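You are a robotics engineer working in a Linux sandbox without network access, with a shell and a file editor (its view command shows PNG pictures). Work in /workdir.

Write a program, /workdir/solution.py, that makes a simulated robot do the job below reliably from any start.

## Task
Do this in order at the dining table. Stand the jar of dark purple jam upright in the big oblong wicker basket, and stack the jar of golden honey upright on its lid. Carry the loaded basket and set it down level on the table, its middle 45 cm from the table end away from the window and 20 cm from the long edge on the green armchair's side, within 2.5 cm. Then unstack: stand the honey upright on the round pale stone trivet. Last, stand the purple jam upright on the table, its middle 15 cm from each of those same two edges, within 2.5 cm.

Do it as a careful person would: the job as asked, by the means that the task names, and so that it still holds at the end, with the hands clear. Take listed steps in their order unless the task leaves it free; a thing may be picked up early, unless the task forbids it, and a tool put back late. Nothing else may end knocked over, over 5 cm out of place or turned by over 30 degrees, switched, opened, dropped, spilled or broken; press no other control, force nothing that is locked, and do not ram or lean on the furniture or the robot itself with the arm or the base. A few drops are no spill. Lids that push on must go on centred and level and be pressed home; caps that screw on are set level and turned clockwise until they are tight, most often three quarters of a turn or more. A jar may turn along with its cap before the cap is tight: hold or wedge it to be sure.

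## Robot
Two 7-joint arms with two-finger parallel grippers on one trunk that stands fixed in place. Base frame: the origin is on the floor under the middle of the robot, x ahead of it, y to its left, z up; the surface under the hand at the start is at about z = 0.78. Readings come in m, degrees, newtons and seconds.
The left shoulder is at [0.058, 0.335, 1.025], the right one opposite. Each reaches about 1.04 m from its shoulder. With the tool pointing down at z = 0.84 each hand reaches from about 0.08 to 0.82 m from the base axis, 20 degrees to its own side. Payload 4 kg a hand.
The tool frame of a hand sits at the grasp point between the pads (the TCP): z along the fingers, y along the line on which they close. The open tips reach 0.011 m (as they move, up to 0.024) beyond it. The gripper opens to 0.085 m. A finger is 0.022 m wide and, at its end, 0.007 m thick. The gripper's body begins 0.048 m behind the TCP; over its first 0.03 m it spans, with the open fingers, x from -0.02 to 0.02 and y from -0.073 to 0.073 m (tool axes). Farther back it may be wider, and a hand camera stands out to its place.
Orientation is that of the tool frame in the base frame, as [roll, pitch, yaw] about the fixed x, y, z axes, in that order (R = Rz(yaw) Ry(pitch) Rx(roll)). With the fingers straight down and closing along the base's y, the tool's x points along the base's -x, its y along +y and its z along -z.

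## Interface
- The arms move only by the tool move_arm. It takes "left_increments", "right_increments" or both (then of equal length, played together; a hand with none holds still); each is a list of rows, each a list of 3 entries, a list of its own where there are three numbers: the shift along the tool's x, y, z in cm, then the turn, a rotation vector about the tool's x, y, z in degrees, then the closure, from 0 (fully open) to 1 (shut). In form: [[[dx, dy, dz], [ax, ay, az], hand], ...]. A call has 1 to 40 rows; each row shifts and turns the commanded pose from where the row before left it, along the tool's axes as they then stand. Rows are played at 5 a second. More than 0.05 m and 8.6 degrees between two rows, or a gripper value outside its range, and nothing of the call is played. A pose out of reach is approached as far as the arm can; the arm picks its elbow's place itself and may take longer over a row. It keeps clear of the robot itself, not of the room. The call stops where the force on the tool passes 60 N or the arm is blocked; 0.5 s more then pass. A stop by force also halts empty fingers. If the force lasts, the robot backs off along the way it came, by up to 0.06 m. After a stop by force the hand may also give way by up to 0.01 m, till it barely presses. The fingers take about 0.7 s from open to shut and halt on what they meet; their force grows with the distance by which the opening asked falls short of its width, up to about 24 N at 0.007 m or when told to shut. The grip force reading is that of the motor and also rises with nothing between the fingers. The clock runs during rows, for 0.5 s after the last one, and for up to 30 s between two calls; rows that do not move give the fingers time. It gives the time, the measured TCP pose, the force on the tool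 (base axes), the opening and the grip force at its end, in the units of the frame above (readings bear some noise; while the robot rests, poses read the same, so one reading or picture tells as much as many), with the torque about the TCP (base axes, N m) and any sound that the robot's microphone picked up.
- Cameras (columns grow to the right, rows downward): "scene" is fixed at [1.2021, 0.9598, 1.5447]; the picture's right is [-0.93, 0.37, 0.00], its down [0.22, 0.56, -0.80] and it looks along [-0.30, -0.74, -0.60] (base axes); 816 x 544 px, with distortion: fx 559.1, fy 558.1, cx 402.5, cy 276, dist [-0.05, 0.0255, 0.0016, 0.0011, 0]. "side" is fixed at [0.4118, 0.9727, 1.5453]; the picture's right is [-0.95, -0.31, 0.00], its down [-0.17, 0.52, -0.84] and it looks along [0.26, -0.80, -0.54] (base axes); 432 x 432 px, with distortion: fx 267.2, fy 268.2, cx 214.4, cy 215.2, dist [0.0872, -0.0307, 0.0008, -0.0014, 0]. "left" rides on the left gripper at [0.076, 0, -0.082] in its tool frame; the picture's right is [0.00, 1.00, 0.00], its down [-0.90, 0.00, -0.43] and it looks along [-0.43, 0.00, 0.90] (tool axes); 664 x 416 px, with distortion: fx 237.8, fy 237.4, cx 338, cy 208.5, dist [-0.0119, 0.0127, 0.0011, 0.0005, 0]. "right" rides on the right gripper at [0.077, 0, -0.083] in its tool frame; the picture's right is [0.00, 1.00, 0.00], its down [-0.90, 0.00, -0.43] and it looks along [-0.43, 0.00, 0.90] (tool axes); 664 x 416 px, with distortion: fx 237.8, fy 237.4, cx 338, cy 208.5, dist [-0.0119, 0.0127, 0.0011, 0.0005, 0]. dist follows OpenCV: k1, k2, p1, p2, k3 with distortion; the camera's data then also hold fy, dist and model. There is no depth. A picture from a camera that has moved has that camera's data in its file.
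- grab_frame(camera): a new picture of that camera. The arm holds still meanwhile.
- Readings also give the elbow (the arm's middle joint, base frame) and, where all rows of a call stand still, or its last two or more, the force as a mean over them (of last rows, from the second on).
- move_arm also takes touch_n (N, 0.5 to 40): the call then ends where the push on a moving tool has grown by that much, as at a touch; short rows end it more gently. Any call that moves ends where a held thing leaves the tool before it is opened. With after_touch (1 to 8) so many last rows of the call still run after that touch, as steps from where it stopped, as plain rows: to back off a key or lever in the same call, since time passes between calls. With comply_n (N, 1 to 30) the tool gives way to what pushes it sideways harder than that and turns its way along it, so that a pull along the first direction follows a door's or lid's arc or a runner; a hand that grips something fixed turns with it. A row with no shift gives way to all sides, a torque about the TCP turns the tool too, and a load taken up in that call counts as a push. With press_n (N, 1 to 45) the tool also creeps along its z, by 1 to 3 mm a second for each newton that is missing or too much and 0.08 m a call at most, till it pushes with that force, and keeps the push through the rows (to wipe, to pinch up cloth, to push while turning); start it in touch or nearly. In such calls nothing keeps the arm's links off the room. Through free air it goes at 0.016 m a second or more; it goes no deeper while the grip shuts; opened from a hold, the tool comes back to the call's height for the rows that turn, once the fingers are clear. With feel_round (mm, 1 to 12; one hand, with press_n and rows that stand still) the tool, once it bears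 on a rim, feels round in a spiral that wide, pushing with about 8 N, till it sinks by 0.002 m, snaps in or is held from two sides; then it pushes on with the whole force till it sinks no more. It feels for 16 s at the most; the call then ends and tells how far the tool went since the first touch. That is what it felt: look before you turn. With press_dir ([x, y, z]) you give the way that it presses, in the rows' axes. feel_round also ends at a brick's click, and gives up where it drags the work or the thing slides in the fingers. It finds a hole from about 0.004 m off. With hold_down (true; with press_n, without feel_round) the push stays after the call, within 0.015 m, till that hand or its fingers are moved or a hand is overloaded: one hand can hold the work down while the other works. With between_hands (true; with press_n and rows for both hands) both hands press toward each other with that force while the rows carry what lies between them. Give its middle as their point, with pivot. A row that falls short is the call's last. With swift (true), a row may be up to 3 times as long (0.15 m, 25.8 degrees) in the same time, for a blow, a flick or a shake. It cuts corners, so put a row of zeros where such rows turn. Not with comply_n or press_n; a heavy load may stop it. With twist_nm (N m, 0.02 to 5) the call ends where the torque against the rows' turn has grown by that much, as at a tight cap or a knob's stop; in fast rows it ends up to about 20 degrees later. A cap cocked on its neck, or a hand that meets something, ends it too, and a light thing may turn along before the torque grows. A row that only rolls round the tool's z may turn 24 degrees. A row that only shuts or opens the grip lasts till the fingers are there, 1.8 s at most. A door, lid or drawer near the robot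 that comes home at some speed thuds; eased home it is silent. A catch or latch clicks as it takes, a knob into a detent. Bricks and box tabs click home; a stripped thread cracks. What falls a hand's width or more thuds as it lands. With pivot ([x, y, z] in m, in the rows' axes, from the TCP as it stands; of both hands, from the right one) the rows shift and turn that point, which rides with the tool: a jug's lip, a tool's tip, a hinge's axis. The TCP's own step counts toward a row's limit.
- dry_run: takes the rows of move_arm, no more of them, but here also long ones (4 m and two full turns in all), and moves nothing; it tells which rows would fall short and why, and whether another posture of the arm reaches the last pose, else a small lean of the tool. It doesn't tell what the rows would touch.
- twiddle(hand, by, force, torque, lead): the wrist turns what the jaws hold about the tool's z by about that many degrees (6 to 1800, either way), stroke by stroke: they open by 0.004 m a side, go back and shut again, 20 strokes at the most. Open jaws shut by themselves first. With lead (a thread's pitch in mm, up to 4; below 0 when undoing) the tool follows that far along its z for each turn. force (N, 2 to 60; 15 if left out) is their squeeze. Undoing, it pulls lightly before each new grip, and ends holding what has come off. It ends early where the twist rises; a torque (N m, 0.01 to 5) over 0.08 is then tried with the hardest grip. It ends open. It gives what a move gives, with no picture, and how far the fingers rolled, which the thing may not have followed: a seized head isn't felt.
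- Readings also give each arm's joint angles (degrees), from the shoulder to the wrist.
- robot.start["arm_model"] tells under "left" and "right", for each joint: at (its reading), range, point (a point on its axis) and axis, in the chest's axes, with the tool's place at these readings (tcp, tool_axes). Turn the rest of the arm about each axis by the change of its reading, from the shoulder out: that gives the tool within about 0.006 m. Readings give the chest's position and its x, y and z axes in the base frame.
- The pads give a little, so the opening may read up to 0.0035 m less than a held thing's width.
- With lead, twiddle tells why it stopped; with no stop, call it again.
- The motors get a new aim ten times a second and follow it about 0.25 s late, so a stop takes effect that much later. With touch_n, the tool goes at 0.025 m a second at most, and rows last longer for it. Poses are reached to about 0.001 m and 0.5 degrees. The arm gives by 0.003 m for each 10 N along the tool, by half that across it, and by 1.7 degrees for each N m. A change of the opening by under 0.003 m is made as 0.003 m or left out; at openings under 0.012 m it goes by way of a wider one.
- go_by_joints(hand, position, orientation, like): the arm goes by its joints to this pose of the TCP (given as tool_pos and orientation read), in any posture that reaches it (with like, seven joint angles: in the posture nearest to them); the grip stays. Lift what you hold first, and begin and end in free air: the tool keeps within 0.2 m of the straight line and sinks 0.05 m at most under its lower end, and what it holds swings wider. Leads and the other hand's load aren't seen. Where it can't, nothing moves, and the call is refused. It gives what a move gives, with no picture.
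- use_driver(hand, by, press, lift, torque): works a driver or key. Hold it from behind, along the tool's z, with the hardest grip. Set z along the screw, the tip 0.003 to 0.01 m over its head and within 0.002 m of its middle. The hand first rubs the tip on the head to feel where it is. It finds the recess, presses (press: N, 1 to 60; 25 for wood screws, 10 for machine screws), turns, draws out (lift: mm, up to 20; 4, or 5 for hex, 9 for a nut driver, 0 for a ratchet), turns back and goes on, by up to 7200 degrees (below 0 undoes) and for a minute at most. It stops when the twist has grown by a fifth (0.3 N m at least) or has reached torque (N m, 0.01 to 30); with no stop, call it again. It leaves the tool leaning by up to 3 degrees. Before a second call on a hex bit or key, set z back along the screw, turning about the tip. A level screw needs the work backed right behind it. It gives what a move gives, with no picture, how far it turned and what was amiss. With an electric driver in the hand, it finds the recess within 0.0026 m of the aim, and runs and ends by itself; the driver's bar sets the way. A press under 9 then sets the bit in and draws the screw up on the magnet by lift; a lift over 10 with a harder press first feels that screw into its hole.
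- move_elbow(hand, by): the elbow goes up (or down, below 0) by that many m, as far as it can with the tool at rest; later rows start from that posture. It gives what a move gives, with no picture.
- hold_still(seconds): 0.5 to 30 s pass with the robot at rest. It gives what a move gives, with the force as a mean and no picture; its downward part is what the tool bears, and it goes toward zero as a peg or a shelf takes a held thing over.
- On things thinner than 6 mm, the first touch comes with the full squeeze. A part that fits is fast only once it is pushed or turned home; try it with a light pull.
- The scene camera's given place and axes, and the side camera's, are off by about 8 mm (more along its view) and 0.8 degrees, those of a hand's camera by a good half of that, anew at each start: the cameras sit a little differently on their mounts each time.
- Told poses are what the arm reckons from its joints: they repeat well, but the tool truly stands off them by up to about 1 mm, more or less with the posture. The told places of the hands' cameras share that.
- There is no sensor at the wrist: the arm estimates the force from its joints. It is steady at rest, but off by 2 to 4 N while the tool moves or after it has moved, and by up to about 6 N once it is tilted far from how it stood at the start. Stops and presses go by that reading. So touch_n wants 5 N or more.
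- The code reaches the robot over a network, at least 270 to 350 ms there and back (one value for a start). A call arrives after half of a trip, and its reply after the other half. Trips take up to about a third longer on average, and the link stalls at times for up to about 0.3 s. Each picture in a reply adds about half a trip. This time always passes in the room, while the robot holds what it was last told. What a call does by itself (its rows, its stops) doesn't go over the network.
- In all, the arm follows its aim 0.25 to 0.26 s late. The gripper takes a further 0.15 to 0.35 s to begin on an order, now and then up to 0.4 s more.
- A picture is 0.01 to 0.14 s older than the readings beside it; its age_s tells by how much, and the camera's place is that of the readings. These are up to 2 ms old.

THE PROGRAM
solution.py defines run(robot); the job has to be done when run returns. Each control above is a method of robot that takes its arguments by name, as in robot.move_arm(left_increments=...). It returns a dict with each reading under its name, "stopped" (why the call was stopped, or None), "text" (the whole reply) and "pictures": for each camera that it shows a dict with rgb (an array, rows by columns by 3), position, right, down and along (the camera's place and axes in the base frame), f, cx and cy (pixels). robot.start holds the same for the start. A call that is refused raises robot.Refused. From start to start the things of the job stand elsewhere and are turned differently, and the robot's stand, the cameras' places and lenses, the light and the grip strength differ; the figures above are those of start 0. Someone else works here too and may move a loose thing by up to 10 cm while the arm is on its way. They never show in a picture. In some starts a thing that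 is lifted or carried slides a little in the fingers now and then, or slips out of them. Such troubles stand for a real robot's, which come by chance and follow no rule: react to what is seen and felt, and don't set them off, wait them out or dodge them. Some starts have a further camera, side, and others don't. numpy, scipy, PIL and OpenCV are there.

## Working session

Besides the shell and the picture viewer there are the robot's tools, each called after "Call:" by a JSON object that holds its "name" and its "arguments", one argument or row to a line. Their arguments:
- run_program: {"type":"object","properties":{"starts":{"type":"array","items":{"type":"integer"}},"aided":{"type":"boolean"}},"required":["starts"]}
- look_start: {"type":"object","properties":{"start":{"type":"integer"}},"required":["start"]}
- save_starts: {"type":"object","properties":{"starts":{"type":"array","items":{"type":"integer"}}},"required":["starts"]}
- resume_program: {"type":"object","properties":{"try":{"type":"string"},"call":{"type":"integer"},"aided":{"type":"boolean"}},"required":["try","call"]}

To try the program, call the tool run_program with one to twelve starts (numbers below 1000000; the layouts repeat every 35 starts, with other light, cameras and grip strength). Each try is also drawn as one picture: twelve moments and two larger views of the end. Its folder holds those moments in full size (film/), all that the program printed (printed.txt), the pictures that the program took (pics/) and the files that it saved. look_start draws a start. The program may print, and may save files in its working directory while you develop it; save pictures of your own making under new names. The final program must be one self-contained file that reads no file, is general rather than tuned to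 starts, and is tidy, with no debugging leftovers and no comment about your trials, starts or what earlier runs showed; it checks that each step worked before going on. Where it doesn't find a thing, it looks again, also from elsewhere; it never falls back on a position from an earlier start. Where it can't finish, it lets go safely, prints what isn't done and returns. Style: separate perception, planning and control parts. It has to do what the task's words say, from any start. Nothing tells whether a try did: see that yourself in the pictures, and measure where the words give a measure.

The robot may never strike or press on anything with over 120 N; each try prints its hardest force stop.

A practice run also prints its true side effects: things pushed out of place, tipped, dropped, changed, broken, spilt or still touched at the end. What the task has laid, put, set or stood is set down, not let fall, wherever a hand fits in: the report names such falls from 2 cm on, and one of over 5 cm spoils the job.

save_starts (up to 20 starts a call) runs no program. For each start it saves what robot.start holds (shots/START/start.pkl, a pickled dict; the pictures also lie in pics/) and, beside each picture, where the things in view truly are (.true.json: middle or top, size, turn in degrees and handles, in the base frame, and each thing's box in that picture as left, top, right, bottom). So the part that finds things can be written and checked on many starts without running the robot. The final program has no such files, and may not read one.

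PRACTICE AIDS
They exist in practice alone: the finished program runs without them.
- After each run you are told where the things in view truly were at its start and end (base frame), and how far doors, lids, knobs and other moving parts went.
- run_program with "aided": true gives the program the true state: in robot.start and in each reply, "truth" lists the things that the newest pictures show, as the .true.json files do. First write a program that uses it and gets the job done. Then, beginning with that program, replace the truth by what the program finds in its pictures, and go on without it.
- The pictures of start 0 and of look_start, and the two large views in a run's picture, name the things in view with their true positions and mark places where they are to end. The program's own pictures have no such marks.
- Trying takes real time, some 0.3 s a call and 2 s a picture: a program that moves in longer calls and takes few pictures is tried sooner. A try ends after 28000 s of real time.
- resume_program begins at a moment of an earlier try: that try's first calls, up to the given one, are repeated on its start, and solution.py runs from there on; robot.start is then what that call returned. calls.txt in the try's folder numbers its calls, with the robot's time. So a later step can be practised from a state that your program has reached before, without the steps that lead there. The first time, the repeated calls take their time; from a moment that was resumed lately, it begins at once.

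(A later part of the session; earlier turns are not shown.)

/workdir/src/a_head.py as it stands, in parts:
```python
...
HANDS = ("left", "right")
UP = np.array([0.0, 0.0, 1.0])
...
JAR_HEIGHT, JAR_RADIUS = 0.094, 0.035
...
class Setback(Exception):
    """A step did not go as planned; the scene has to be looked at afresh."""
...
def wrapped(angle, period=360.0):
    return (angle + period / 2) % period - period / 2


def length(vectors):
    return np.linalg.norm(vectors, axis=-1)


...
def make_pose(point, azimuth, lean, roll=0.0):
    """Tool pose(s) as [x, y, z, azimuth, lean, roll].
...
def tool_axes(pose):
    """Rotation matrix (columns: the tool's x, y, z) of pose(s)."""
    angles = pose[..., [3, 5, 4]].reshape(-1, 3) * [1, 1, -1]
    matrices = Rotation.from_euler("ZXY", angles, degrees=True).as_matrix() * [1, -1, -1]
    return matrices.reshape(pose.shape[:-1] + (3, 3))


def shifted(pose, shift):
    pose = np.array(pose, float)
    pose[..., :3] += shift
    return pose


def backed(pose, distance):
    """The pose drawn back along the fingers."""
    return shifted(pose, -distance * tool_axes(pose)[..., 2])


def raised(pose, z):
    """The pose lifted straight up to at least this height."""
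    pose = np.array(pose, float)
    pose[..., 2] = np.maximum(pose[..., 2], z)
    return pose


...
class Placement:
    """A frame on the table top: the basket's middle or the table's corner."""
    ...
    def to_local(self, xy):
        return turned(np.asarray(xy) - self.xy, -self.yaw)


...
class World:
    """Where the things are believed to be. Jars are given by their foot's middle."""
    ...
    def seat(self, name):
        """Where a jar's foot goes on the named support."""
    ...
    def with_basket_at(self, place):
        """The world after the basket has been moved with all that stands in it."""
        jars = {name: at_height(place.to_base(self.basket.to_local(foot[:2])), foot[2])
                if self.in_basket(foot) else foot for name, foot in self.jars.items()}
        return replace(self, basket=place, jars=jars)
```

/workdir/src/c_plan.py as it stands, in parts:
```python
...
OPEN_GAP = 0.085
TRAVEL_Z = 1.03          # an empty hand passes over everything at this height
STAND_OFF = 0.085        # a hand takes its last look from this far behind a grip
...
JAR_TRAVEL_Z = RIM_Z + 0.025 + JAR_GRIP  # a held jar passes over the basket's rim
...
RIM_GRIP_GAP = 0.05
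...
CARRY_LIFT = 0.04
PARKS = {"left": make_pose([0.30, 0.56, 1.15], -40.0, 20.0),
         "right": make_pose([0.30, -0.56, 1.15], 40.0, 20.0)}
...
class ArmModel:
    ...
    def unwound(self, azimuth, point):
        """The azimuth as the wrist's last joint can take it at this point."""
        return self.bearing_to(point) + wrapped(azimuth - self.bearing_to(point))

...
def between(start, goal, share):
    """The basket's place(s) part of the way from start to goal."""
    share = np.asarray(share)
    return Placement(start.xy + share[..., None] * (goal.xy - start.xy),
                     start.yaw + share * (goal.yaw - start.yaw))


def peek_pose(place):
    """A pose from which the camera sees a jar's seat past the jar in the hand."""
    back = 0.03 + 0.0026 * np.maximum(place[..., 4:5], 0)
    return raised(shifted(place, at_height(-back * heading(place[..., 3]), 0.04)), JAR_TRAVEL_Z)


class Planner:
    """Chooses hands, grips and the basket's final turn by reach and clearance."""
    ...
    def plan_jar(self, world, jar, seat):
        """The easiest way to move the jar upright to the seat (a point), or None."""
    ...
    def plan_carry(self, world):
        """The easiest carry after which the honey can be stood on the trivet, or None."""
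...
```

```bash
cd /workdir/src; df -h /workdir | tail -1; cat > d_control.py <<'E'
# ----------------------------------------------------------------------------
# Control: arm motion
# ----------------------------------------------------------------------------

ROW_TIME, ROW_TURN, MAX_ROWS = 0.2, 8.0, 40
FREE_SPEED, LOADED_SPEED, CAREFUL_SPEED = 0.22, 0.15, 0.06


def eased(count):
    """Shares of a way that starts and ends gently."""
    share = np.arange(1, count + 1) / count
    return share * share * (3 - 2 * share)


class Arms:
    """Moves the hands to poses given in the base frame."""

    def __init__(self, robot, models):
        self.robot, self.models, self.reading = robot, models, robot.start
        self.closure = dict.fromkeys(HANDS, 0.0)
        self.aim = {hand: self.measured(hand) for hand in HANDS}

    def measured(self, hand):
        point = np.array(self.reading[f"{hand}_tool_pos"])
        axes = Rotation.from_euler("xyz", self.reading[f"{hand}_orientation"], degrees=True).as_matrix()
        azimuth, roll, pitch = Rotation.from_matrix(axes * [1, -1, -1]).as_euler("ZXY", degrees=True)
        return make_pose(point, self.models[hand].unwound(azimuth, point), -pitch, roll)

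    def pose(self, hand):
        """The measured place with the commanded orientation, along which rows are taken."""
        return np.concatenate([self.reading[f"{hand}_tool_pos"], self.aim[hand][3:]])

    def gap(self, hand):
        return self.reading[f"{hand}_finger_gap"]

    def rows(self, hand, path):
        poses = np.vstack([self.pose(hand), path])
        axes = Rotation.from_matrix(tool_axes(poses))
        shifts = 100 * axes[:-1].inv().apply(np.diff(poses[:, :3], axis=0))
        turns = (axes[:-1].inv() * axes[1:]).as_rotvec(degrees=True)
        return [[shift.tolist(), turn.tolist(), self.closure[hand]] for shift, turn in zip(shifts, turns)]

    def play(self, paths, **options):
        """Play one pose a row for each hand; returns why the call stopped, or None."""
        increments = {f"{hand}_increments": self.rows(hand, path) for hand, path in paths.items()}
        self.reading = self.robot.move_arm(**increments, **options)
        stopped = self.reading["stopped"]
        for hand, path in paths.items():
            kept_its_turn = not stopped or ("touch_n" in options and "measured one" not in stopped)
            self.aim[hand] = np.array(path[-1]) if kept_its_turn else self.measured(hand)
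        return stopped

    def follow(self, paths):
        """Play the paths through free air, and check that the hands got there."""
        stopped = self.play(paths)
        if stopped:
            raise Setback(stopped)
        for hand, path in paths.items():
            error = self.measured(hand) - path[-1]
            if length(error[:3]) > 0.008 or length(wrapped(error[3:])) > 4:
                self.aim[hand] = self.measured(hand)
                raise Setback(f"the {hand} hand fell short of its pose")

    def move(self, goals, speed=FREE_SPEED):
        """Move the hands together, each on a straight line."""
        ways = {hand: goal - self.pose(hand) for hand, goal in goals.items()}
        steps = max(max(length(way[:3]) / (speed * ROW_TIME), np.abs(way[3:]).sum() / ROW_TURN)
                    for way in ways.values())
        if steps * speed * ROW_TIME < 0.001:
            return
        count = max(2, int(np.ceil(1.5 * steps)))
        if count > MAX_ROWS:
            self.move({hand: goals[hand] - way / 2 for hand, way in ways.items()}, speed)
            self.move(goals, speed)
        else:
            self.follow({hand: self.pose(hand) + eased(count)[:, None] * way for hand, way in ways.items()})

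    def travel(self, goals):
        """Move empty hands up, across and down to their goals."""
        self.move({hand: raised(self.pose(hand), TRAVEL_Z) for hand in goals})
        self.move({hand: raised(goal, TRAVEL_Z) for hand, goal in goals.items()})
        self.move(goals)

    def feel(self, shifts, force, step=0.002):
        """Shift the hands slowly till something resists; True if it did."""
        count = int(np.clip(np.ceil(max(map(length, shifts.values())) / step), 1, MAX_ROWS))
        shares = np.arange(1, count + 1)[:, None] / count
        paths = {hand: shifted(np.tile(self.pose(hand), (count, 1)), shares * shift)
                 for hand, shift in shifts.items()}
        return self.play(paths, touch_n=force) is not None

    def set_gap(self, hands, gap):
        for hand in hands:
            self.closure[hand] = float(1 - gap / OPEN_GAP)
        self.play({hand: [self.pose(hand)] * 2 for hand in hands})

    def back_off(self, hands):
        self.move({hand: backed(self.pose(hand), STAND_OFF) for hand in hands}, LOADED_SPEED)


# ----------------------------------------------------------------------------
# Control: the steps of the job
# ----------------------------------------------------------------------------

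SURVEYS = (
    ({"left": ([0.30, 0.36, 1.25], -90, 25), "right": ([0.45, -0.30, 1.30], 90, 25)},
     {"left": ([0.46, 0.24, 1.25], 0, 25), "right": ([0.33, -0.15, 1.30], 0, 15)},
     {"left": ([0.66, 0.18, 1.22], -10, 35), "right": ([0.55, -0.22, 1.25], 20, 35)}),
)
CAMERA_ON_TOOL = np.array([0.076, 0.0, -0.082])


def viewing_pose(camera_point, azimuth, lean):
    """The tool pose that puts its camera at this point."""
    pose = make_pose(camera_point, azimuth, lean)
    return shifted(pose, -tool_axes(pose) @ CAMERA_ON_TOOL)


class Job:
    def __init__(self, robot):
        self.planner = Planner(robot.start)
        self.arms = Arms(robot, self.planner.arms)
        self.eyes = Eyes(robot)
        self.world = World()

    def survey(self):
        views = self.eyes.start_views()
        for stations in SURVEYS[0]:
            self.arms.travel({hand: viewing_pose(*station) for hand, station in stations.items()})
            views += [self.eyes.look(hand, 'survey') for hand in stations]
        self.world = self.eyes.survey(views)

    def clear_way_for(self, hand):
        for other in HANDS:
            if other != hand and length(self.arms.pose(other)[:3] - PARKS[other][:3]) > 0.02:
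                self.arms.travel({other: PARKS[other]})

    def pick_jar(self, jar, support):
        arms, world = self.arms, self.world
        for _ in range(3):
            plan = self.planner.plan_jar(world, jar, world.seat(support))
            if plan is None:
                raise Setback(f"no hand can take the {jar} to the {support}")
            hand = plan.hand
            self.clear_way_for(hand)
            arms.travel({hand: backed(plan.pick, STAND_OFF)})
            seen = self.eyes.jar([self.eyes.look(hand, 'near')], jar, world.jars[jar])
            shift, world.jars[jar] = seen - world.jars[jar], seen
            if length(shift) < 0.012:
                break
        else:
            raise Setback(f"the {jar} keeps moving")
        grip = shifted(plan.pick, shift)
        arms.move({hand: backed(grip, 0.055)}, LOADED_SPEED)
        if arms.feel({hand: grip[:3] - arms.pose(hand)[:3]}, 12, step=0.005):
            raise Setback(f"the hand met something on its way to the {jar}")
        self.eyes.look(hand, 'grip')
        arms.set_gap([hand], 0.0)
        if not 0.058 < arms.gap(hand) < 0.074:
            raise Setback(f"the fingers did not close on the {jar}")
        return plan

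    def move_jar(self, jar, support):
        arms, world = self.arms, self.world
        plan = self.pick_jar(jar, support)
        hand, place = plan.hand, plan.place
        arms.move({hand: raised(shifted(arms.pose(hand), 0.02 * UP), JAR_TRAVEL_Z)}, LOADED_SPEED)
        arms.move({hand: peek_pose(place)}, LOADED_SPEED)
        view = self.eyes.look(hand, 'peek')
        self.eyes.refresh(world, support, [view])
        foot = self.eyes.held_jar(view, jar, arms.pose(hand))
        hang = foot - arms.pose(hand)[:3]
        place = np.concatenate([world.seat(support) - hang, place[3:]])
        arms.move({hand: raised(shifted(place, 0.02 * UP), JAR_TRAVEL_Z)}, LOADED_SPEED)
        arms.move({hand: shifted(place, 0.012 * UP)}, 0.1)
        self.eyes.look(hand, 'hover')
        touched = arms.feel({hand: -0.024 * UP}, 6)
        print('set down', touched, arms.pose(hand)[:3] - place[:3])
        arms.set_gap([hand], OPEN_GAP)
        arms.back_off([hand])
        world.jars[jar] = self.eyes.jar([self.eyes.look(hand, 'after')], jar, world.seat(support))
        print('placed', jar, world.jars[jar] - world.seat(support))

    def carry_basket(self):
        arms, world = self.arms, self.world
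        for _ in range(3):
            plan = self.planner.plan_carry(world)
            if plan is None:
                raise Setback("no way to carry the basket")
            print(plan)
            arms.travel({hand: backed(grip.pose(world.basket), STAND_OFF) for hand, grip in plan.grips.items()})
            before = world.basket
            self.eyes.refresh(world, "basket", [self.eyes.look(hand, 'rim') for hand in HANDS])
            if length(world.basket.xy - before.xy) < 0.012:
                break
        arms.set_gap(HANDS, RIM_GRIP_GAP)
        grips = {hand: grip.pose(world.basket) for hand, grip in plan.grips.items()}
        arms.move({hand: backed(grip, 0.055) for hand, grip in grips.items()}, LOADED_SPEED)
        if arms.feel({hand: grip[:3] - arms.pose(hand)[:3] for hand, grip in grips.items()}, 12, step=0.005):
            raise Setback("a hand met something on its way to the basket's rim")
        arms.set_gap(HANDS, 0.0)
        start = world.basket
        holds = {hand: replace(grip, xy=start.to_local(arms.pose(hand)[:2]), azimuth=arms.pose(hand)[3] - start.yaw)
                 for hand, grip in plan.grips.items()}
        arms.move({hand: hold.pose(start, CARRY_LIFT) for hand, hold in holds.items()}, 0.04)
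        [self.eyes.look(hand, 'lifted') for hand in HANDS]
        arms.follow({hand: hold.pose(between(start, plan.goal, eased(MAX_ROWS)), CARRY_LIFT) for hand, hold in holds.items()})
        [self.eyes.look(hand, 'carried') for hand in HANDS]
        arms.move({hand: hold.pose(plan.goal, 0.01) for hand, hold in holds.items()}, 0.04)
        arms.feel(dict.fromkeys(HANDS, -0.02 * UP), 6)
        arms.set_gap(HANDS, RIM_GRIP_GAP)
        arms.back_off(HANDS)
        arms.set_gap(HANDS, OPEN_GAP)
        self.world = world.with_basket_at(plan.goal)
        self.eyes.refresh(self.world, "basket", [self.eyes.look(hand, 'rim after') for hand in HANDS])
        print('basket off', self.world.basket.xy - plan.goal.xy, self.world.basket.yaw - plan.goal.yaw)
        arms.travel(PARKS)

    def run(self):
        self.survey()
        self.move_jar("jam", "basket")
        self.move_jar("honey", "jam")
        self.carry_basket()
        self.move_jar("honey", "trivet")
        self.move_jar("jam", "table")
        self.arms.travel(PARKS)


def run(robot):
    Job(robot).run()
E
cat > x_truth.py <<'E'
import json
NAMES={'jam':'jar of plum jam','honey':'jar of honey'}
class Eyes:
    def __init__(s,robot):
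        s.robot=robot; s.T={}; s.take(robot.start); s.n=0
    def take(s,r):
        for t in r.get('truth',[]):
            if t['name']=='dining table': s.corner=np.array(t['top'][:2])+[-0.67,0.18]
            elif 'centre' in t and 'yaw' in t: s.T[t['name']]=t
    def start_views(s): return []
    def look(s,hand,tag):
        r=s.robot.grab_frame(camera=hand); s.take(r)
        rec={'hand':hand,'tag':tag,'corner':list(s.corner),'truth':{k:[*v['centre'],v['yaw'],v['tilt']] for k,v in s.T.items() if k.startswith(('jar of','wicker b','round t'))},'reading':{k:v for k,v in s.robot.last.items() if k.endswith(('_pos','tion','gap'))}}
        open('log.jsonl','a').write(json.dumps(rec)+'\n')
    def foot(s,jar): return np.array(s.T[NAMES[jar]]['centre'])-JAR_HEIGHT/2*UP
    def basket(s,yaw=0):
        t=s.T['wicker basket']; return Placement(np.array(t['centre'][:2]),yaw+wrapped(t['yaw']-yaw,180))
    def survey(s,views):
        return World(Placement(s.corner,0.),s.basket(),np.array(s.T['round trivet']['centre'][:2]),{j:s.foot(j) for j in NAMES})
    def jar(s,views,jar,guess): return s.foot(jar)
    def held_jar(s,view,jar,pose): return s.foot(jar)
    def refresh(s,world,support,views):
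        if support=='basket':
            world.basket=s.basket(world.basket.yaw)
            for j in NAMES: world.jars[j]=s.foot(j)
        if support=='jam': world.jars['jam']=s.foot('jam')
        if support=='trivet': world.trivet=np.array(s.T['round trivet']['centre'][:2])
E
cat > x_spy.py <<'E'


import json, time
np.set_printoptions(precision=4, suppress=True, linewidth=200)
class Spy:
    def __init__(s, robot):
        s.r=robot; s.start=robot.start; s.last=robot.start; s.Refused=robot.Refused; s.seen={}; s.note(robot.start); s.n=0
    def note(s,r):
        for t in r.get('truth',[]):
            if 'centre' in t and t['name'].startswith(('jar of','wicker b','round t')):
                v=(t['centre'],t['yaw'],t['tilt'])
                if s.seen.get(t['name'])!=v: print('      T',t['name'],*v)
                s.seen[t['name']]=v
    def __getattr__(s,name):
        f=getattr(s.r,name)
        def g(**kw):
            r=f(**kw); s.n+=1
            if 'time_s' in r:
                s.last=r
                for h in HANDS:
                    if h+'_increments' in kw or name!='move_arm':
                        print(f"  #{s.n} {r['time_s']} {h[0]} n{len(kw.get(h+'_increments',[]))}",r[h+'_tool_pos'],r[h+'_orientation'],'F',r[h+'_contact_force'],'M',r[h+'_moment'],'g',r[h+'_finger_gap'],r[h+'_grasp_force'],'J',[round(a) for a in r[h+'_joint angles']],(r['stopped'] or '')[:110],[(k,v) for k,v in r.items() if 'sound' in k or 'heard' in k or 'short' in k] or '')
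            s.note(r)
            return r
        return g
_run=run
def run(robot):
    t=time.time()
    try: _run(Spy(robot))
    finally: print('real time',round(time.time()-t),'cpu',round(time.process_time()))
E
cat a_head.py x_truth.py c_plan.py d_control.py x_spy.py > ../solution.py
```

```text
/dev/vda        252G  1.6G   80G   2% /
```

Call:
{"name": "run_program", "arguments": {
  "starts": [1,21,23],
  "aided": true
}}

```text
start 1: the program ran to its end; ended at 218 s after 109 calls; force stops 0; side effects: none; picture: runs/005_start1/film.png
truly, at the start (base frame, m): jar of plum jam middle [0.449, 0.116, 0.827], turned 85.0 degrees; wicker basket top [0.582, -0.216, 0.788], turned 180.0 degrees; jar of honey middle [0.795, 0.064, 0.827], turned 85.0 degrees; wicker basket middle [0.582, -0.216, 0.845], turned 180.0 degrees; dining table top [0.85, 0.13, 0.78], turned 180.0 degrees; round trivet middle [0.9, -0.1, 0.79], turned 180.0 degrees; remote control middle [0.4, -0.39, 0.789], turned -90.0 degrees
truly, at the end (base frame, m): jar of plum jam middle [0.331, 0.162, 0.827], turned 53.0 degrees; wicker basket top [0.631, 0.11, 0.788], turned -180.0 degrees; jar of honey middle [0.901, -0.099, 0.846], turned 47.0 degrees; wicker basket middle [0.631, 0.11, 0.845], turned -180.0 degrees; dining table top [0.85, 0.13, 0.78], turned 180.0 degrees; round trivet middle [0.9, -0.1, 0.79], turned 180.0 degrees; remote control middle [0.4, -0.39, 0.789], turned -90.0 degrees; remote control power key middle [0.47, -0.39, 0.801], slid to -0.0 (shut 0.0, open 0.003)
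truly, parts that move: remote control power key slides from 0 (shut) to 3 (open) mm: -0 at the start, -0 to -0 on the way, -0 at the end
.4] M [-0.17, -0.06, -0.13] g 0.0655 32.4 J [-124, -55, -114, 48, -58, 79, 25]  
      T jar of plum jam [0.631, 0.109, 0.98] 49.0 0
  #98 195.5 r n19 [0.2671, 0.1076, 1.0042] [179.8, -20.1, 41.1] F [0.9, -0.1, -4.8] M [0.15, 0.11, -0.04] g 0.0655 32.5 J [-60, -34, -99, 100, -38, 57, 11]  
      T jar of plum jam [0.267, 0.108, 0.98] 53.0 0
  #100 197.8 r n5 [0.3304, 0.1587, 1.0053] [179.9, -20.1, 41.1] F [-0.1, 0.2, -5.1] M [0.05, -0.05, -0.14] g 0.0655 32.9 J [-79, -36, -116, 87, -35, 58, 8]  
      T jar of plum jam [0.33, 0.159, 0.981] 53.0 0
  #101 200.8 r n11 [0.3314, 0.1607, 0.8629] [179.9, -20.2, 41.0] F [-0.1, 0.2, -3.9] M [-0.04, 0.06, -0.14] g 0.0655 32.7 J [-88, -42, -133, 99, -42, 36, 14]  
      T jar of plum jam [0.331, 0.161, 0.839] 53.0 0
  #103 204.0 r n12 [0.331, 0.161, 0.8513] [179.9, -20.2, 41.0] F [-0.6, -0.5, -2.5] M [0.06, 0.04, -0.02] g 0.0655 32.5 J [-89, -43, -134, 100, -43, 34, 15] stopped in row 9 (right hand): the force on the tool changed by as much as was asked; the commanded pose now l 
      T jar of plum jam [0.33, 0.161, 0.827] 53.0 0
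set down True [0.0009 0.0014 0.0001]
  #104 206.0 r n2 [0.3311, 0.161, 0.8514] [179.9, -20.2, 41.0] F [-0.3, -0.5, -0.2] M [0.05, 0.03, -0.05] g 0.0853 0.1 J [-89, -43, -134, 100, -43, 34, 15]  
      T jar of plum jam [0.331, 0.162, 0.827] 53.0 0
  #105 207.8 r n5 [0.3082, 0.141, 0.9314] [-180.0, -20.2, 41.0] F [0.4, 0.5, -0.5] M [-0.14, 0.04, -0.13] g 0.0853 0.1 J [-80, -34, -126, 99, -34, 42, 7]  
placed jam [ 0.001  0.002 -0.   ]
  #107 210.1 l n4 [0.3003, 0.5604, 1.1501] [-179.9, -20.0, -39.9] F [-0.6, 1.5, -1.1] M [-0.17, -0.41, -0.07] g 0.0853 0.0 J [-114, 44, -115, 86, 28, 96, 45]  
  #107 210.1 r n4 [0.3083, 0.1416, 1.0297] [-180.0, -20.2, 41.0] F [1.3, 0.3, 1.0] M [-0.15, 0.18, -0.06] g 0.0853 0.1 J [-77, -29, -120, 89, -26, 57, 1]  
  #108 216.2 l n25 [0.3003, 0.5604, 1.1501] [-179.9, -20.0, -39.9] F [-0.5, 1.7, -1.0] M [-0.15, -0.32, -0.06] g 0.0853 0.0 J [-114, 44, -115, 86, 28, 96, 45]  
  #108 216.2 r n25 [0.2971, -0.5612, 1.1478] [-179.9, -20.3, 39.8] F [0.9, -0.2, 0.2] M [0.04, 0.11, 0.02] g 0.0853 0.0 J [-106, 55, -126, 87, 38, 104, 31]  
  #109 217.4 l n2 [0.3004, 0.5604, 1.1501] [-179.9, -20.0, -39.9] F [-0.6, 1.6, -1.0] M [-0.14, -0.34, -0.06] g 0.0853 0.0 J [-114, 44, -115, 86, 28, 96, 45]  
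  #109 217.4 r n2 [0.3002, -0.5602, 1.1498] [-180.0, -20.3, 39.8] F [0.8, -0.4, -0.3] M [-0.08, -0.02, 0.02] g 0.0853 0.0 J [-106, 54, -126, 86, 38, 104, 31]  
real time 382 cpu 3

start 21: the program ran to its end; ended at 230 s after 111 calls; force stops 0; side effects: none; picture: runs/005_start21/film.png
truly, at the start (base frame, m): jar of plum jam middle [0.332, 0.042, 0.827], turned 8.0 degrees; wicker basket top [0.324, -0.162, 0.788], turned 180.0 degrees; jar of honey middle [0.508, 0.312, 0.827], turned -132.0 degrees; wicker basket middle [0.324, -0.162, 0.845], turned 180.0 degrees; dining table top [0.85, 0.18, 0.78], turned 180.0 degrees; round trivet middle [0.809, 0.084, 0.79], turned -36.0 degrees; remote control power key middle [0.47, -0.34, 0.801], slid to -0.0 (shut 0.0, open 0.003); remote control middle [0.4, -0.34, 0.789], turned -90.0 degrees
truly, at the end (base frame, m): jar of plum jam middle [0.33, 0.21, 0.827], turned 52.0 degrees; wicker basket top [0.618, 0.166, 0.788], turned -112.0 degrees; jar of honey middle [0.808, 0.083, 0.846], turned -146.0 degrees; wicker basket middle [0.618, 0.166, 0.845], turned -112.0 degrees; dining table top [0.85, 0.18, 0.78], turned 180.0 degrees; round trivet middle [0.809, 0.084, 0.79], turned -36.0 degrees; remote control middle [0.4, -0.34, 0.789], turned -90.0 degrees; remote control power key middle [0.47, -0.34, 0.801], slid to -0.0 (shut 0.0, open 0.003)
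truly, parts that move: remote control power key slides from 0 (shut) to 3 (open) mm: -0 at the start, -0 to -0 on the way, -0 at the end
 F [1.1, -1.0, -6.9] M [0.32, 0.07, -0.02] g 0.0657 31.5 J [-118, -62, -98, 48, -76, 82, 28]  
      T jar of plum jam [0.619, 0.166, 0.982] 61.0 0
  #100 207.6 r n19 [0.2499, 0.1581, 1.0044] [-179.9, -25.1, 33.5] F [1.6, -1.5, -7.0] M [0.36, 0.07, 0.02] g 0.0657 31.0 J [-62, -31, -116, 95, -21, 48, -18]  
      T jar of plum jam [0.25, 0.158, 0.982] 52.0 0
  #102 210.1 r n5 [0.3302, 0.2103, 1.0047] [-179.8, -25.1, 33.6] F [-0.2, -1.7, -6.4] M [0.37, -0.04, -0.05] g 0.0657 31.9 J [-82, -36, -128, 81, -22, 52, -14]  
      T jar of plum jam [0.33, 0.21, 0.982] 52.0 0
  #103 213.2 r n11 [0.3312, 0.2096, 0.8611] [-179.9, -25.1, 33.5] F [-0.3, -1.6, -4.8] M [0.31, 0.01, -0.12] g 0.0657 31.5 J [-89, -43, -143, 93, -24, 30, -14]  
      T jar of plum jam [0.331, 0.209, 0.839] 52.0 0
      T jar of plum jam [0.331, 0.21, 0.839] 52.0 0
  #105 216.6 r n12 [0.3305, 0.2104, 0.8496] [-179.8, -25.2, 33.5] F [-0.3, -1.5, -2.0] M [0.24, -0.1, -0.09] g 0.0657 31.9 J [-90, -44, -143, 94, -25, 28, -14] stopped in row 10 (right hand): the force on the tool changed by as much as was asked; the commanded pose now  
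      T jar of plum jam [0.33, 0.21, 0.827] 52.0 0
set down True [0.0006 0.0003 0.0002]
  #106 218.4 r n2 [0.3305, 0.2104, 0.8496] [-179.8, -25.2, 33.5] F [-0.3, -1.0, -0.5] M [0.15, -0.07, -0.03] g 0.0852 0.1 J [-90, -44, -143, 94, -25, 28, -14]  
  #107 220.3 r n5 [0.3006, 0.1898, 0.9266] [-179.8, -25.2, 33.5] F [1.5, -1.8, -2.0] M [0.51, 0.02, -0.07] g 0.0852 0.0 J [-82, -36, -136, 95, -19, 36, -19]  
placed jam [ 0.  0. -0.]
  #109 222.8 l n4 [0.3006, 0.5596, 1.1504] [179.7, -19.6, -39.7] F [1.5, -2.4, 3.7] M [0.57, 0.41, -0.19] g 0.0849 0.0 J [-70, 4, -9, 87, -19, 93, 100]  
  #109 222.8 r n4 [0.3005, 0.1891, 1.0304] [-179.8, -25.2, 33.5] F [0.2, -0.5, -2.1] M [0.3, -0.1, -0.07] g 0.0852 0.1 J [-80, -29, -132, 84, -13, 52, -22]  
  #110 228.9 l n26 [0.3006, 0.5595, 1.1505] [179.7, -19.6, -39.8] F [2.1, -1.6, 4.4] M [0.47, 0.55, -0.3] g 0.0849 0.0 J [-70, 4, -9, 87, -19, 93, 100]  
  #110 228.9 r n26 [0.2991, -0.5598, 1.1483] [-179.9, -20.2, 39.8] F [1.6, 0.1, -0.9] M [0.09, 0.17, -0.02] g 0.0852 0.1 J [-107, 54, -125, 87, 37, 103, 32]  
  #111 230.2 l n2 [0.3, 0.5602, 1.1506] [179.7, -19.6, -39.7] F [1.9, -1.0, 4.1] M [0.43, 0.48, -0.29] g 0.0849 0.1 J [-70, 4, -9, 87, -19, 93, 100]  
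  #111 230.2 r n2 [0.3006, -0.5601, 1.1497] [-179.9, -20.2, 39.8] F [0.7, -0.4, -1.0] M [0.19, 0.05, -0.04] g 0.0852 0.0 J [-107, 54, -125, 86, 37, 103, 32]  
real time 392 cpu 2

start 23: the program crashed; ended at 178 s after 83 calls; force stops 0; side effects: preserve is still touched; picture: runs/005_start23/film.png
truly, at the start (base frame, m): jar of plum jam middle [0.454, 0.282, 0.827], turned 87.0 degrees; wicker basket top [0.53, -0.12, 0.788], turned 180.0 degrees; jar of honey middle [0.467, 0.083, 0.827], turned 90.0 degrees; wicker basket middle [0.53, -0.12, 0.845], turned 180.0 degrees; dining table top [0.9, 0.18, 0.78], turned 180.0 degrees; round trivet middle [0.96, 0.108, 0.79], turned -109.0 degrees; remote control power key middle [0.52, -0.34, 0.801], slid to -0.0 (shut 0.0, open 0.003); remote control middle [0.45, -0.34, 0.789], turned -90.0 degrees
truly, at the end (base frame, m): jar of plum jam middle [0.671, 0.159, 0.835], turned -33.0 degrees; wicker basket top [0.671, 0.158, 0.788], turned 113.0 degrees; jar of honey middle [0.958, 0.109, 0.943], turned -16.0 degrees; wicker basket middle [0.671, 0.158, 0.845], turned 113.0 degrees; dining table top [0.9, 0.18, 0.78], turned 180.0 degrees; round trivet middle [0.96, 0.108, 0.79], turned -109.0 degrees; apricot middle [1.139, 0.073, 0.819], turned -110.0 degrees; apricot middle [1.141, -0.002, 0.819], turned -58.0 degrees; apricot middle [1.152, 0.034, 0.807], turned 105.0 degrees; apricot middle [1.177, 0.022, 0.834], turned -160.0 degrees; apricot middle [1.194, 0.06, 0.838], turned 26.0 degrees; apricot middle [1.179, 0.081, 0.808], turned 5.0 degrees; apricot middle [1.204, 0.108, 0.818], turned 1.0 degrees; apricot middle [1.178, -0.012, 0.807], turned -39.0 degrees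; apricot middle [1.205, 0.034, 0.807], turned -66.0 degrees; fruit dish middle [1.205, 0.035, 0.807], turned 180.0 degrees
truly, parts that move: remote control power key slides from 0 (shut) to 3 (open) mm: -0 at the start, -0 to -0 on the way, -0 at the end
 0, -22]  
  #74 160.5 l n2 [0.6019, 0.1554, 1.0006] [-179.8, -54.9, 3.9] F [-0.3, 1.8, -0.5] M [-0.29, -0.11, -0.1] g 0.0851 0.1 J [-107, -31, -121, 118, -11, -5, -23]  
  #76 162.3 l n2 [0.628, 0.1548, 0.9843] [-179.9, -54.9, 3.9] F [0.4, 1.7, -0.5] M [-0.34, -0.09, 0.09] g 0.0851 0.0 J [-115, -33, -127, 116, -10, -7, -23]  
  #77 165.4 l n11 [0.6719, 0.1601, 0.951] [-179.9, -54.9, 4.0] F [-0.5, 2.4, -0.1] M [-0.41, -0.08, -0.09] g 0.0851 0.0 J [-126, -38, -136, 111, -8, -11, -25]  
  #79 168.5 l n2 [0.6716, 0.1593, 0.9521] [-179.9, -55.0, 3.8] F [0.4, 1.7, 2.7] M [-0.5, -0.03, -0.19] g 0.0652 33.9 J [-126, -38, -136, 111, -8, -11, -25]  
  #80 170.0 l n3 [0.672, 0.1601, 1.0046] [-179.8, -54.9, 3.8] F [1.0, 1.7, -5.1] M [-0.22, 0.0, 0.09] g 0.0652 33.8 J [-123, -33, -132, 108, -6, -2, -23]  
      T jar of honey [0.673, 0.16, 0.981] 21.0 0
  #81 174.2 l n8 [0.8163, 0.2051, 1.0054] [-179.6, -54.9, -34.3] F [-0.4, 1.6, -6.5] M [-0.48, -0.09, 0.06] g 0.0652 33.6 J [-175, -42, -164, 79, 98, -40, -84]  
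      T jar of honey [0.817, 0.206, 0.982] -16.0 0
      T jar of honey [0.817, 0.205, 0.981] -16.0 0
  #83 177.5 l n9 [0.9588, 0.1084, 0.9836] [179.7, -53.7, -33.7] F [0.5, 2.0, -4.1] M [-0.24, 0.11, 0.0] g 0.0652 33.8 J [-166, -69, -136, 29, 98, -52, -125]  
      T jar of honey [0.959, 0.109, 0.96] -16.0 1
real time 322 cpu 9
Traceback (most recent call last):
  File "solution.py", line 719, in run
    try: _run(Spy(robot))
         ~~~~^^^^^^^^^^^^
  File "solution.py", line 690, in run
    Job(robot).run()
    ~~~~~~~~~~~~~~^^
  File "solution.py", line 684, in run
    self.move_jar("honey", "trivet")
    ~~~~~~~~~~~~~^^^^^^^^^^^^^^^^^^^
  File "solution.py", line 634, in move_jar
    arms.move({hand: raised(shifted(place, 0.02 * UP), JAR_TRAVEL_Z)}, LOADED_SPEED)
    ~~~~~~~~~^^^^^^^^^^^^^^^^^^^^^^^^^^^^^^^^^^^^^^^^^^^^^^^^^^^^^^^^^^^^^^^^^^^^^^^
  File "solution.py", line 536, in move
    self.follow({hand: self.pose(hand) + eased(count)[:, None] * way for hand, way in ways.items()})
    ~~~~~~~~~~~^^^^^^^^^^^^^^^^^^^^^^^^^^^^^^^^^^^^^^^^^^^^^^^^^^^^^^^^^^^^^^^^^^^^^^^^^^^^^^^^^^^^^
  File "solution.py", line 522, in follow
    raise Setback(f"the {hand} hand fell short of its pose")
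<run_path>.Setback: the left hand fell short of its pose
```

```bash
cd /workdir; for n in 23 21; do echo start $n; grep -E '^  #' runs/005_start$n/printed.txt | sed -E 's/ F \[[^]]*\] M \[[^]]*\]//; s/stopped in.*/STOP/' | awk '{k=$3 $NF $(NF-1) $(NF-5) $(NF-6); if(k!=p[$3]) print; p[$3]=k}' | grep ' l n' | cut -c1-130 | awk 'NR%2==1' ; done; grep -B1 -A12 CarryPlan runs/005_start21/printed.txt | tail -9 | cut -c1-200; grep -A30 CarryPlan runs/005_start21/printed.txt | tail -18 | cut -c1-200
```

```text
start 23
  #1 5.2 l n22 [0.2996, 0.394, 1.1439] [180.0, -24.9, -90.1] g 0.0851 0.0 J [-17, -1, 22, 95, -19, 102, 127]  
  #7 15.1 l n10 [0.6455, 0.1823, 1.1091] [180.0, -34.8, -9.7] g 0.0851 0.0 J [-10, 21, -38, 84, 27, 47, -25]  
  #11 22.2 l n18 [0.2994, 0.5593, 1.1501] [180.0, -20.1, -39.8] g 0.0851 0.0 J [-78, 4, -17, 87, -19, 93, 100]  
  #33 71.3 l n4 [0.4551, 0.0924, 0.9344] [179.9, -10.2, -41.7] g 0.0851 0.0 J [-4, 29, -48, 103, 27, 50, -13]  
  #36 76.5 l n12 [0.4673, 0.0836, 0.8495] [179.9, -10.2, -41.8] g 0.0851 0.1 J [4, 37, -39, 107, 35, 38, -20]  
  #39 82.0 l n8 [0.4672, 0.084, 1.0054] [179.9, -10.0, -41.8] g 0.0655 33.8 J [-4, 26, -50, 92, 22, 62, -8]  
  #42 87.0 l n3 [0.5287, -0.119, 1.0046] [179.8, -10.1, -44.1] g 0.0655 33.8 J [28, 48, -42, 52, 32, 79, -16]  
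  #45 92.1 l n12 [0.5286, -0.1189, 0.9522] [179.8, -10.2, -44.1] g 0.0655 33.4 J [27, 49, -40, 59, 33, 71, -18] STOP
  #47 95.8 l n5 [0.5168, -0.1086, 1.0362] [179.8, -10.2, -44.1] g 0.0851 0.1 J [28, 44, -41, 52, 30, 82, -15]  
  #50 110.3 l n3 [0.3671, 0.004, 0.9632] [173.0, -29.8, 3.7] g 0.0851 0.1 J [40, 16, -28, 117, 51, 43, -104]  
  #54 114.6 l n2 [0.383, 0.0016, 0.9367] [173.0, -29.8, 3.7] g 0.05 0.0 J [40, 19, -26, 118, 56, 40, -108]  
  #57 122.5 l n8 [0.4094, -0.0021, 0.9296] [172.9, -29.7, 4.0] g 0.0079 33.9 J [39, 22, -24, 115, 58, 38, -107]  
  #63 136.1 l n6 [0.7341, 0.3125, 0.9] [172.9, -29.8, -63.7] g 0.0079 33.8 J [-31, 73, -76, 48, 41, 78, 54]  
  #65 140.7 l n2 [0.7341, 0.3127, 0.8911] [172.9, -30.1, -63.7] g 0.0504 0.0 J [-32, 74, -76, 48, 41, 77, 54]  
  #70 147.3 l n3 [0.7243, 0.3548, 1.0303] [172.9, -30.0, -63.7] g 0.0851 0.1 J [-28, 65, -76, 29, 35, 96, 59]  
  #72 154.7 l n2 [0.3003, 0.5595, 1.1501] [-179.9, -20.3, -39.9] g 0.0851 0.0 J [-116, 42, -112, 86, 24, 94, 49]  
  #74 160.5 l n2 [0.6019, 0.1554, 1.0006] [-179.8, -54.9, 3.9] g 0.0851 0.1 J [-107, -31, -121, 118, -11, -5, -23]  
  #77 165.4 l n11 [0.6719, 0.1601, 0.951] [-179.9, -54.9, 4.0] g 0.0851 0.0 J [-126, -38, -136, 111, -8, -11, -25]  
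  #81 174.2 l n8 [0.8163, 0.2051, 1.0054] [-179.6, -54.9, -34.3] g 0.0652 33.6 J [-175, -42, -164, 79, 98, -40, -84]  
start 21
  #1 5.2 l n22 [0.2996, 0.3939, 1.1435] [-180.0, -25.0, -89.8] g 0.0852 0.0 J [68, -32, 67, 96, 4, 96, 87]  
  #7 15.2 l n10 [0.6445, 0.1822, 1.1088] [179.8, -35.0, -10.0] g 0.0852 0.2 J [21, 16, 7, 86, 1, 43, -5]  
  #14 28.1 l n4 [0.3272, 0.0469, 0.9344] [-180.0, -4.9, -46.9] g 0.0852 0.0 J [40, 16, -8, 111, 3, 48, -3]  
  #17 33.1 l n11 [0.3314, 0.0416, 0.85] [-180.0, -5.0, -46.8] g 0.0852 0.0 J [42, 25, -7, 117, 6, 33, -5]  
  #20 38.7 l n8 [0.3319, 0.042, 1.0047] [-179.9, -5.0, -46.8] g 0.0669 31.6 J [39, 11, -9, 102, 2, 62, -2]  
  #23 43.5 l n3 [0.324, -0.1625, 1.0051] [-179.9, -4.8, -62.0] g 0.0669 31.4 J [54, 33, -14, 69, 8, 73, -6]  
  #26 50.1 l n12 [0.324, -0.1622, 0.8585] [-179.9, -4.8, -62.0] g 0.0669 32.0 J [54, 41, -12, 84, 11, 51, -8] STOP
  #28 54.0 l n5 [0.3204, -0.1549, 0.943] [180.0, -4.9, -62.0] g 0.0852 0.1 J [54, 35, -14, 79, 9, 63, -7]  
  #31 60.6 l n17 [0.4875, 0.3065, 1.0298] [180.0, -14.8, 18.2] g 0.0852 0.0 J [18, 8, 12, 103, 5, 56, -27]  
  #34 64.1 l n2 [0.4941, 0.308, 0.9025] [180.0, -14.8, 18.2] g 0.0852 0.1 J [16, 19, 11, 116, 4, 32, -27]  
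  #38 72.4 l n8 [0.5074, 0.3118, 1.005] [180.0, -14.8, 18.1] g 0.0672 31.9 J [15, 12, 11, 103, 4, 52, -25]  
  #41 80.5 l n4 [0.3235, -0.162, 1.0049] [-179.9, -14.9, -62.0] g 0.0672 31.9 J [52, 26, -16, 83, 9, 57, -7]  
  #44 85.7 l n12 [0.3237, -0.1622, 0.9528] [-179.9, -14.9, -62.0] g 0.0672 31.8 J [52, 29, -15, 88, 11, 48, -8] STOP
  #46 89.5 l n5 [0.3136, -0.1436, 1.0354] [-179.9, -15.0, -62.0] g 0.0852 0.2 J [50, 22, -17, 83, 8, 60, -6]  
  #49 96.3 l n3 [0.5036, -0.1785, 0.9637] [173.2, -29.7, -86.8] g 0.0852 0.0 J [23, 48, -31, 64, -4, 57, 49]  
  #53 100.8 l n2 [0.5015, -0.1953, 0.9368] [173.2, -29.7, -86.8] g 0.0504 0.1 J [25, 50, -30, 64, -4, 54, 48]  
  #56 108.6 l n8 [0.4972, -0.2208, 0.9241] [172.5, -29.4, -85.9] g 0.0081 32.0 J [28, 52, -29, 60, -3, 54, 46]  
  #62 122.0 l n6 [0.738, 0.303, 0.9002] [172.7, -29.4, -18.7] g 0.0081 32.2 J [-15, 44, -16, 79, -14, 35, 36]  
  #64 127.5 l n2 [0.7381, 0.3041, 0.891] [172.8, -29.3, -18.6] g 0.0495 0.0 J [-15, 44, -15, 80, -14, 34, 36]  
  #69 134.1 l n3 [0.7032, 0.3268, 1.0301] [172.9, -29.2, -18.7] g 0.0852 0.1 J [-18, 32, -16, 74, -13, 51, 33]  
  #71 142.0 l n2 [0.3, 0.5599, 1.1504] [179.5, -19.8, -39.5] g 0.0852 0.0 J [-65, 3, -3, 87, -19, 94, 101]  
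  #73 147.9 l n2 [0.585, 0.1768, 1.0281] [179.8, -24.3, -15.8] g 0.0852 0.0 J [-2, 20, -24, 93, 13, 45, -11]  
  #76 153.1 l n12 [0.6181, 0.1668, 0.9519] [179.8, -24.3, -15.8] g 0.0852 0.1 J [3, 28, -20, 95, 18, 35, -15]  
  #79 157.4 l n3 [0.6186, 0.1671, 1.005] [179.9, -24.3, -15.9] g 0.0663 31.4 J [1, 25, -22, 90, 15, 44, -12]  
  #82 162.9 l n5 [0.8087, 0.0842, 1.0043] [179.8, -24.5, -17.8] g 0.0663 31.3 J [14, 56, -18, 30, 18, 70, -6]  
  #85 169.3 l n12 [0.807, 0.0829, 0.8692] [179.9, -24.6, -17.8] g 0.0663 31.5 J [12, 60, -18, 49, 20, 49, -10] STOP
  #87 173.8 l n5 [0.773, 0.0944, 0.9458] [179.8, -24.6, -17.8] g 0.0849 0.0 J [11, 50, -19, 54, 19, 53, -10]  
  #90 181.7 l n24 [0.299, 0.5585, 1.1548] [179.7, -19.7, -39.7] g 0.0849 0.1 J [-70, 3, -9, 86, -19, 94, 100]  
  #49 96.3 r n3 [0.1438, -0.0867, 0.9724] [174.2, 9.9, 88.6] F [0.7, -1.4, 0.4] M [0.24, 0.05, -0.15] g 0.0852 0.1 J [-41, -48, -70, 116, -33, 84, 71]  
  #52 99.5 l n2 [0.5031, -0.1787, 0.9642] [173.2, -29.7, -86.8] F [0.2, -1.0, 2.8] M [0.71, -0.04, -0.25] g 0.0504 0.1 J [23, 47, -31, 64, -4, 57, 49]  
  #52 99.5 r n2 [0.1438, -0.0865, 0.9727] [174.1, 9.8, 88.7] F [0.8, -1.4, 0.1] M [0.23, 0.04, -0.15] g 0.0504 0.0 J [-41, -48, -70, 116, -33, 84, 71]  
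  #53 100.8 l n2 [0.5015, -0.1953, 0.9368] [173.2, -29.7, -86.8] F [-2.5, -1.2, 3.1] M [0.72, -0.3, 0.1] g 0.0504 0.1 J [25, 50, -30, 64, -4, 54, 48]  
  #53 100.8 r n2 [0.1463, -0.0927, 0.9432] [174.1, 9.9, 88.6] F [-0.6, -1.0, 0.9] M [0.22, -0.12, -0.09] g 0.0504 0.1 J [-42, -49, -73, 120, -36, 79, 73]  
  #54 103.9 l n11 [0.4951, -0.2223, 0.8906] [173.2, -29.7, -86.9] F [-2.1, -0.1, 4.5] M [0.53, -0.26, -0.03] g 0.0504 0.2 J [28, 54, -29, 64, -3, 49, 48]  
  #54 103.9 r n11 [0.1518, -0.102, 0.8904] [174.1, 9.8, 88.6] F [-1.3, -1.6, 0.7] M [0.33, -0.28, -0.05] g 0.0504 0.1 J [-46, -47, -84, 127, -39, 67, 73]  
  #55 106.0 l n2 [0.4973, -0.2216, 0.8903] [173.0, -29.7, -86.4] F [1.8, -0.2, 3.4] M [0.25, -0.04, -0.11] g 0.0081 31.4 J [28, 54, -29, 63, -3, 49, 48]  
  #55 106.0 r n2 [0.1504, -0.102, 0.8904] [174.0, 9.8, 88.8] F [-3.4, -1.7, 0.1] M [0.36, -0.27, 0.09] g 0.0081 32.0 J [-46, -47, -83, 127, -39, 67, 73]  
      T jar of honey [0.324, -0.163, 0.929] 148.0 0
  #56 108.6 l n8 [0.4972, -0.2208, 0.9241] [172.5, -29.4, -85.9] F [4.1, -2.5, -4.3] M [0.38, 0.18, -0.14] g 0.0081 32.0 J [28, 52, -29, 60, -3, 54, 46]  
  #56 108.6 r n8 [0.1499, -0.1025, 0.9274] [174.2, 9.7, 89.0] F [-3.2, 1.0, -9.0] M [0.32, 0.04, -0.07] g 0.0081 31.8 J [-42, -44, -78, 123, -34, 72, 70]  
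      T jar of plum jam [0.324, -0.162, 0.87] -7.0 0
      T jar of honey [0.325, -0.163, 0.964] 148.0 0
      T wicker basket [0.323, -0.162, 0.88] -180.0 0
  #59 118.7 l n40 [0.7368, 0.3035, 0.9298] [172.9, -29.5, -18.6] F [2.5, 0.9, -2.9] M [0.25, 0.24, 0.05] g 0.0081 31.5 J [-14, 41, -15, 78, -14, 38, 35]  
  #59 118.7 r n40 [0.4964, 0.0261, 0.9286] [173.7, 9.6, 156.7] F [-4.2, -3.3, -7.6] M [0.29, -0.11, 0.28] g 0.0081 32.1 J [-111, -42, -127, 83, -34, 60, 144]  
      T jar of plum jam [0.618, 0.165, 0.874] 61.0 0
      T jar of honey [0.618, 0.165, 0.968] -144.0 0
      T wicker basket [0.617, 0.165, 0.884] -112.0 0
  #62 122.0 l n6 [0.738, 0.303, 0.9002] [172.7, -29.4, -18.7] F [1.5, 0.4, -2.9] M [0.38, 0.21, 0.11] g 0.0081 32.2 J [-15, 44, -16, 79, -14, 35, 36]  
  #62 122.0 r n6 [0.4957, 0.0275, 0.9002] [173.9, 9.6, 156.3] F [-1.2, -2.6, -5.3] M [0.22, 0.35, 0.15] g 0.0081 31.0 J [-111, -44, -128, 85, -36, 57, 145]  
      T jar of plum jam [0.618, 0.165, 0.844] 61.0 0
      T jar of honey [0.618, 0.165, 0.938] -144.0 0
      T wicker basket [0.617, 0.165, 0.854] -112.0 0
  #63 124.8 l n10 [0.7381, 0.3041, 0.8909] [172.8, -29.3, -18.6] F [-2.3, -1.7, 3.9] M [0.34, 0.33, 0.17] g 0.0081 32.2 J [-15, 45, -16, 80, -14, 34, 36] stopped in row 9 (right hand): the force on th
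  #63 124.8 r n10 [0.4965, 0.0279, 0.8905] [173.8, 9.4, 156.6] F [-2.1, -3.6, 1.0] M [0.26, 0.16, -0.16] g 0.0081 31.5 J [-111, -45, -129, 86, -37, 56, 146] stopped in row 9 (right hand): the force on
```

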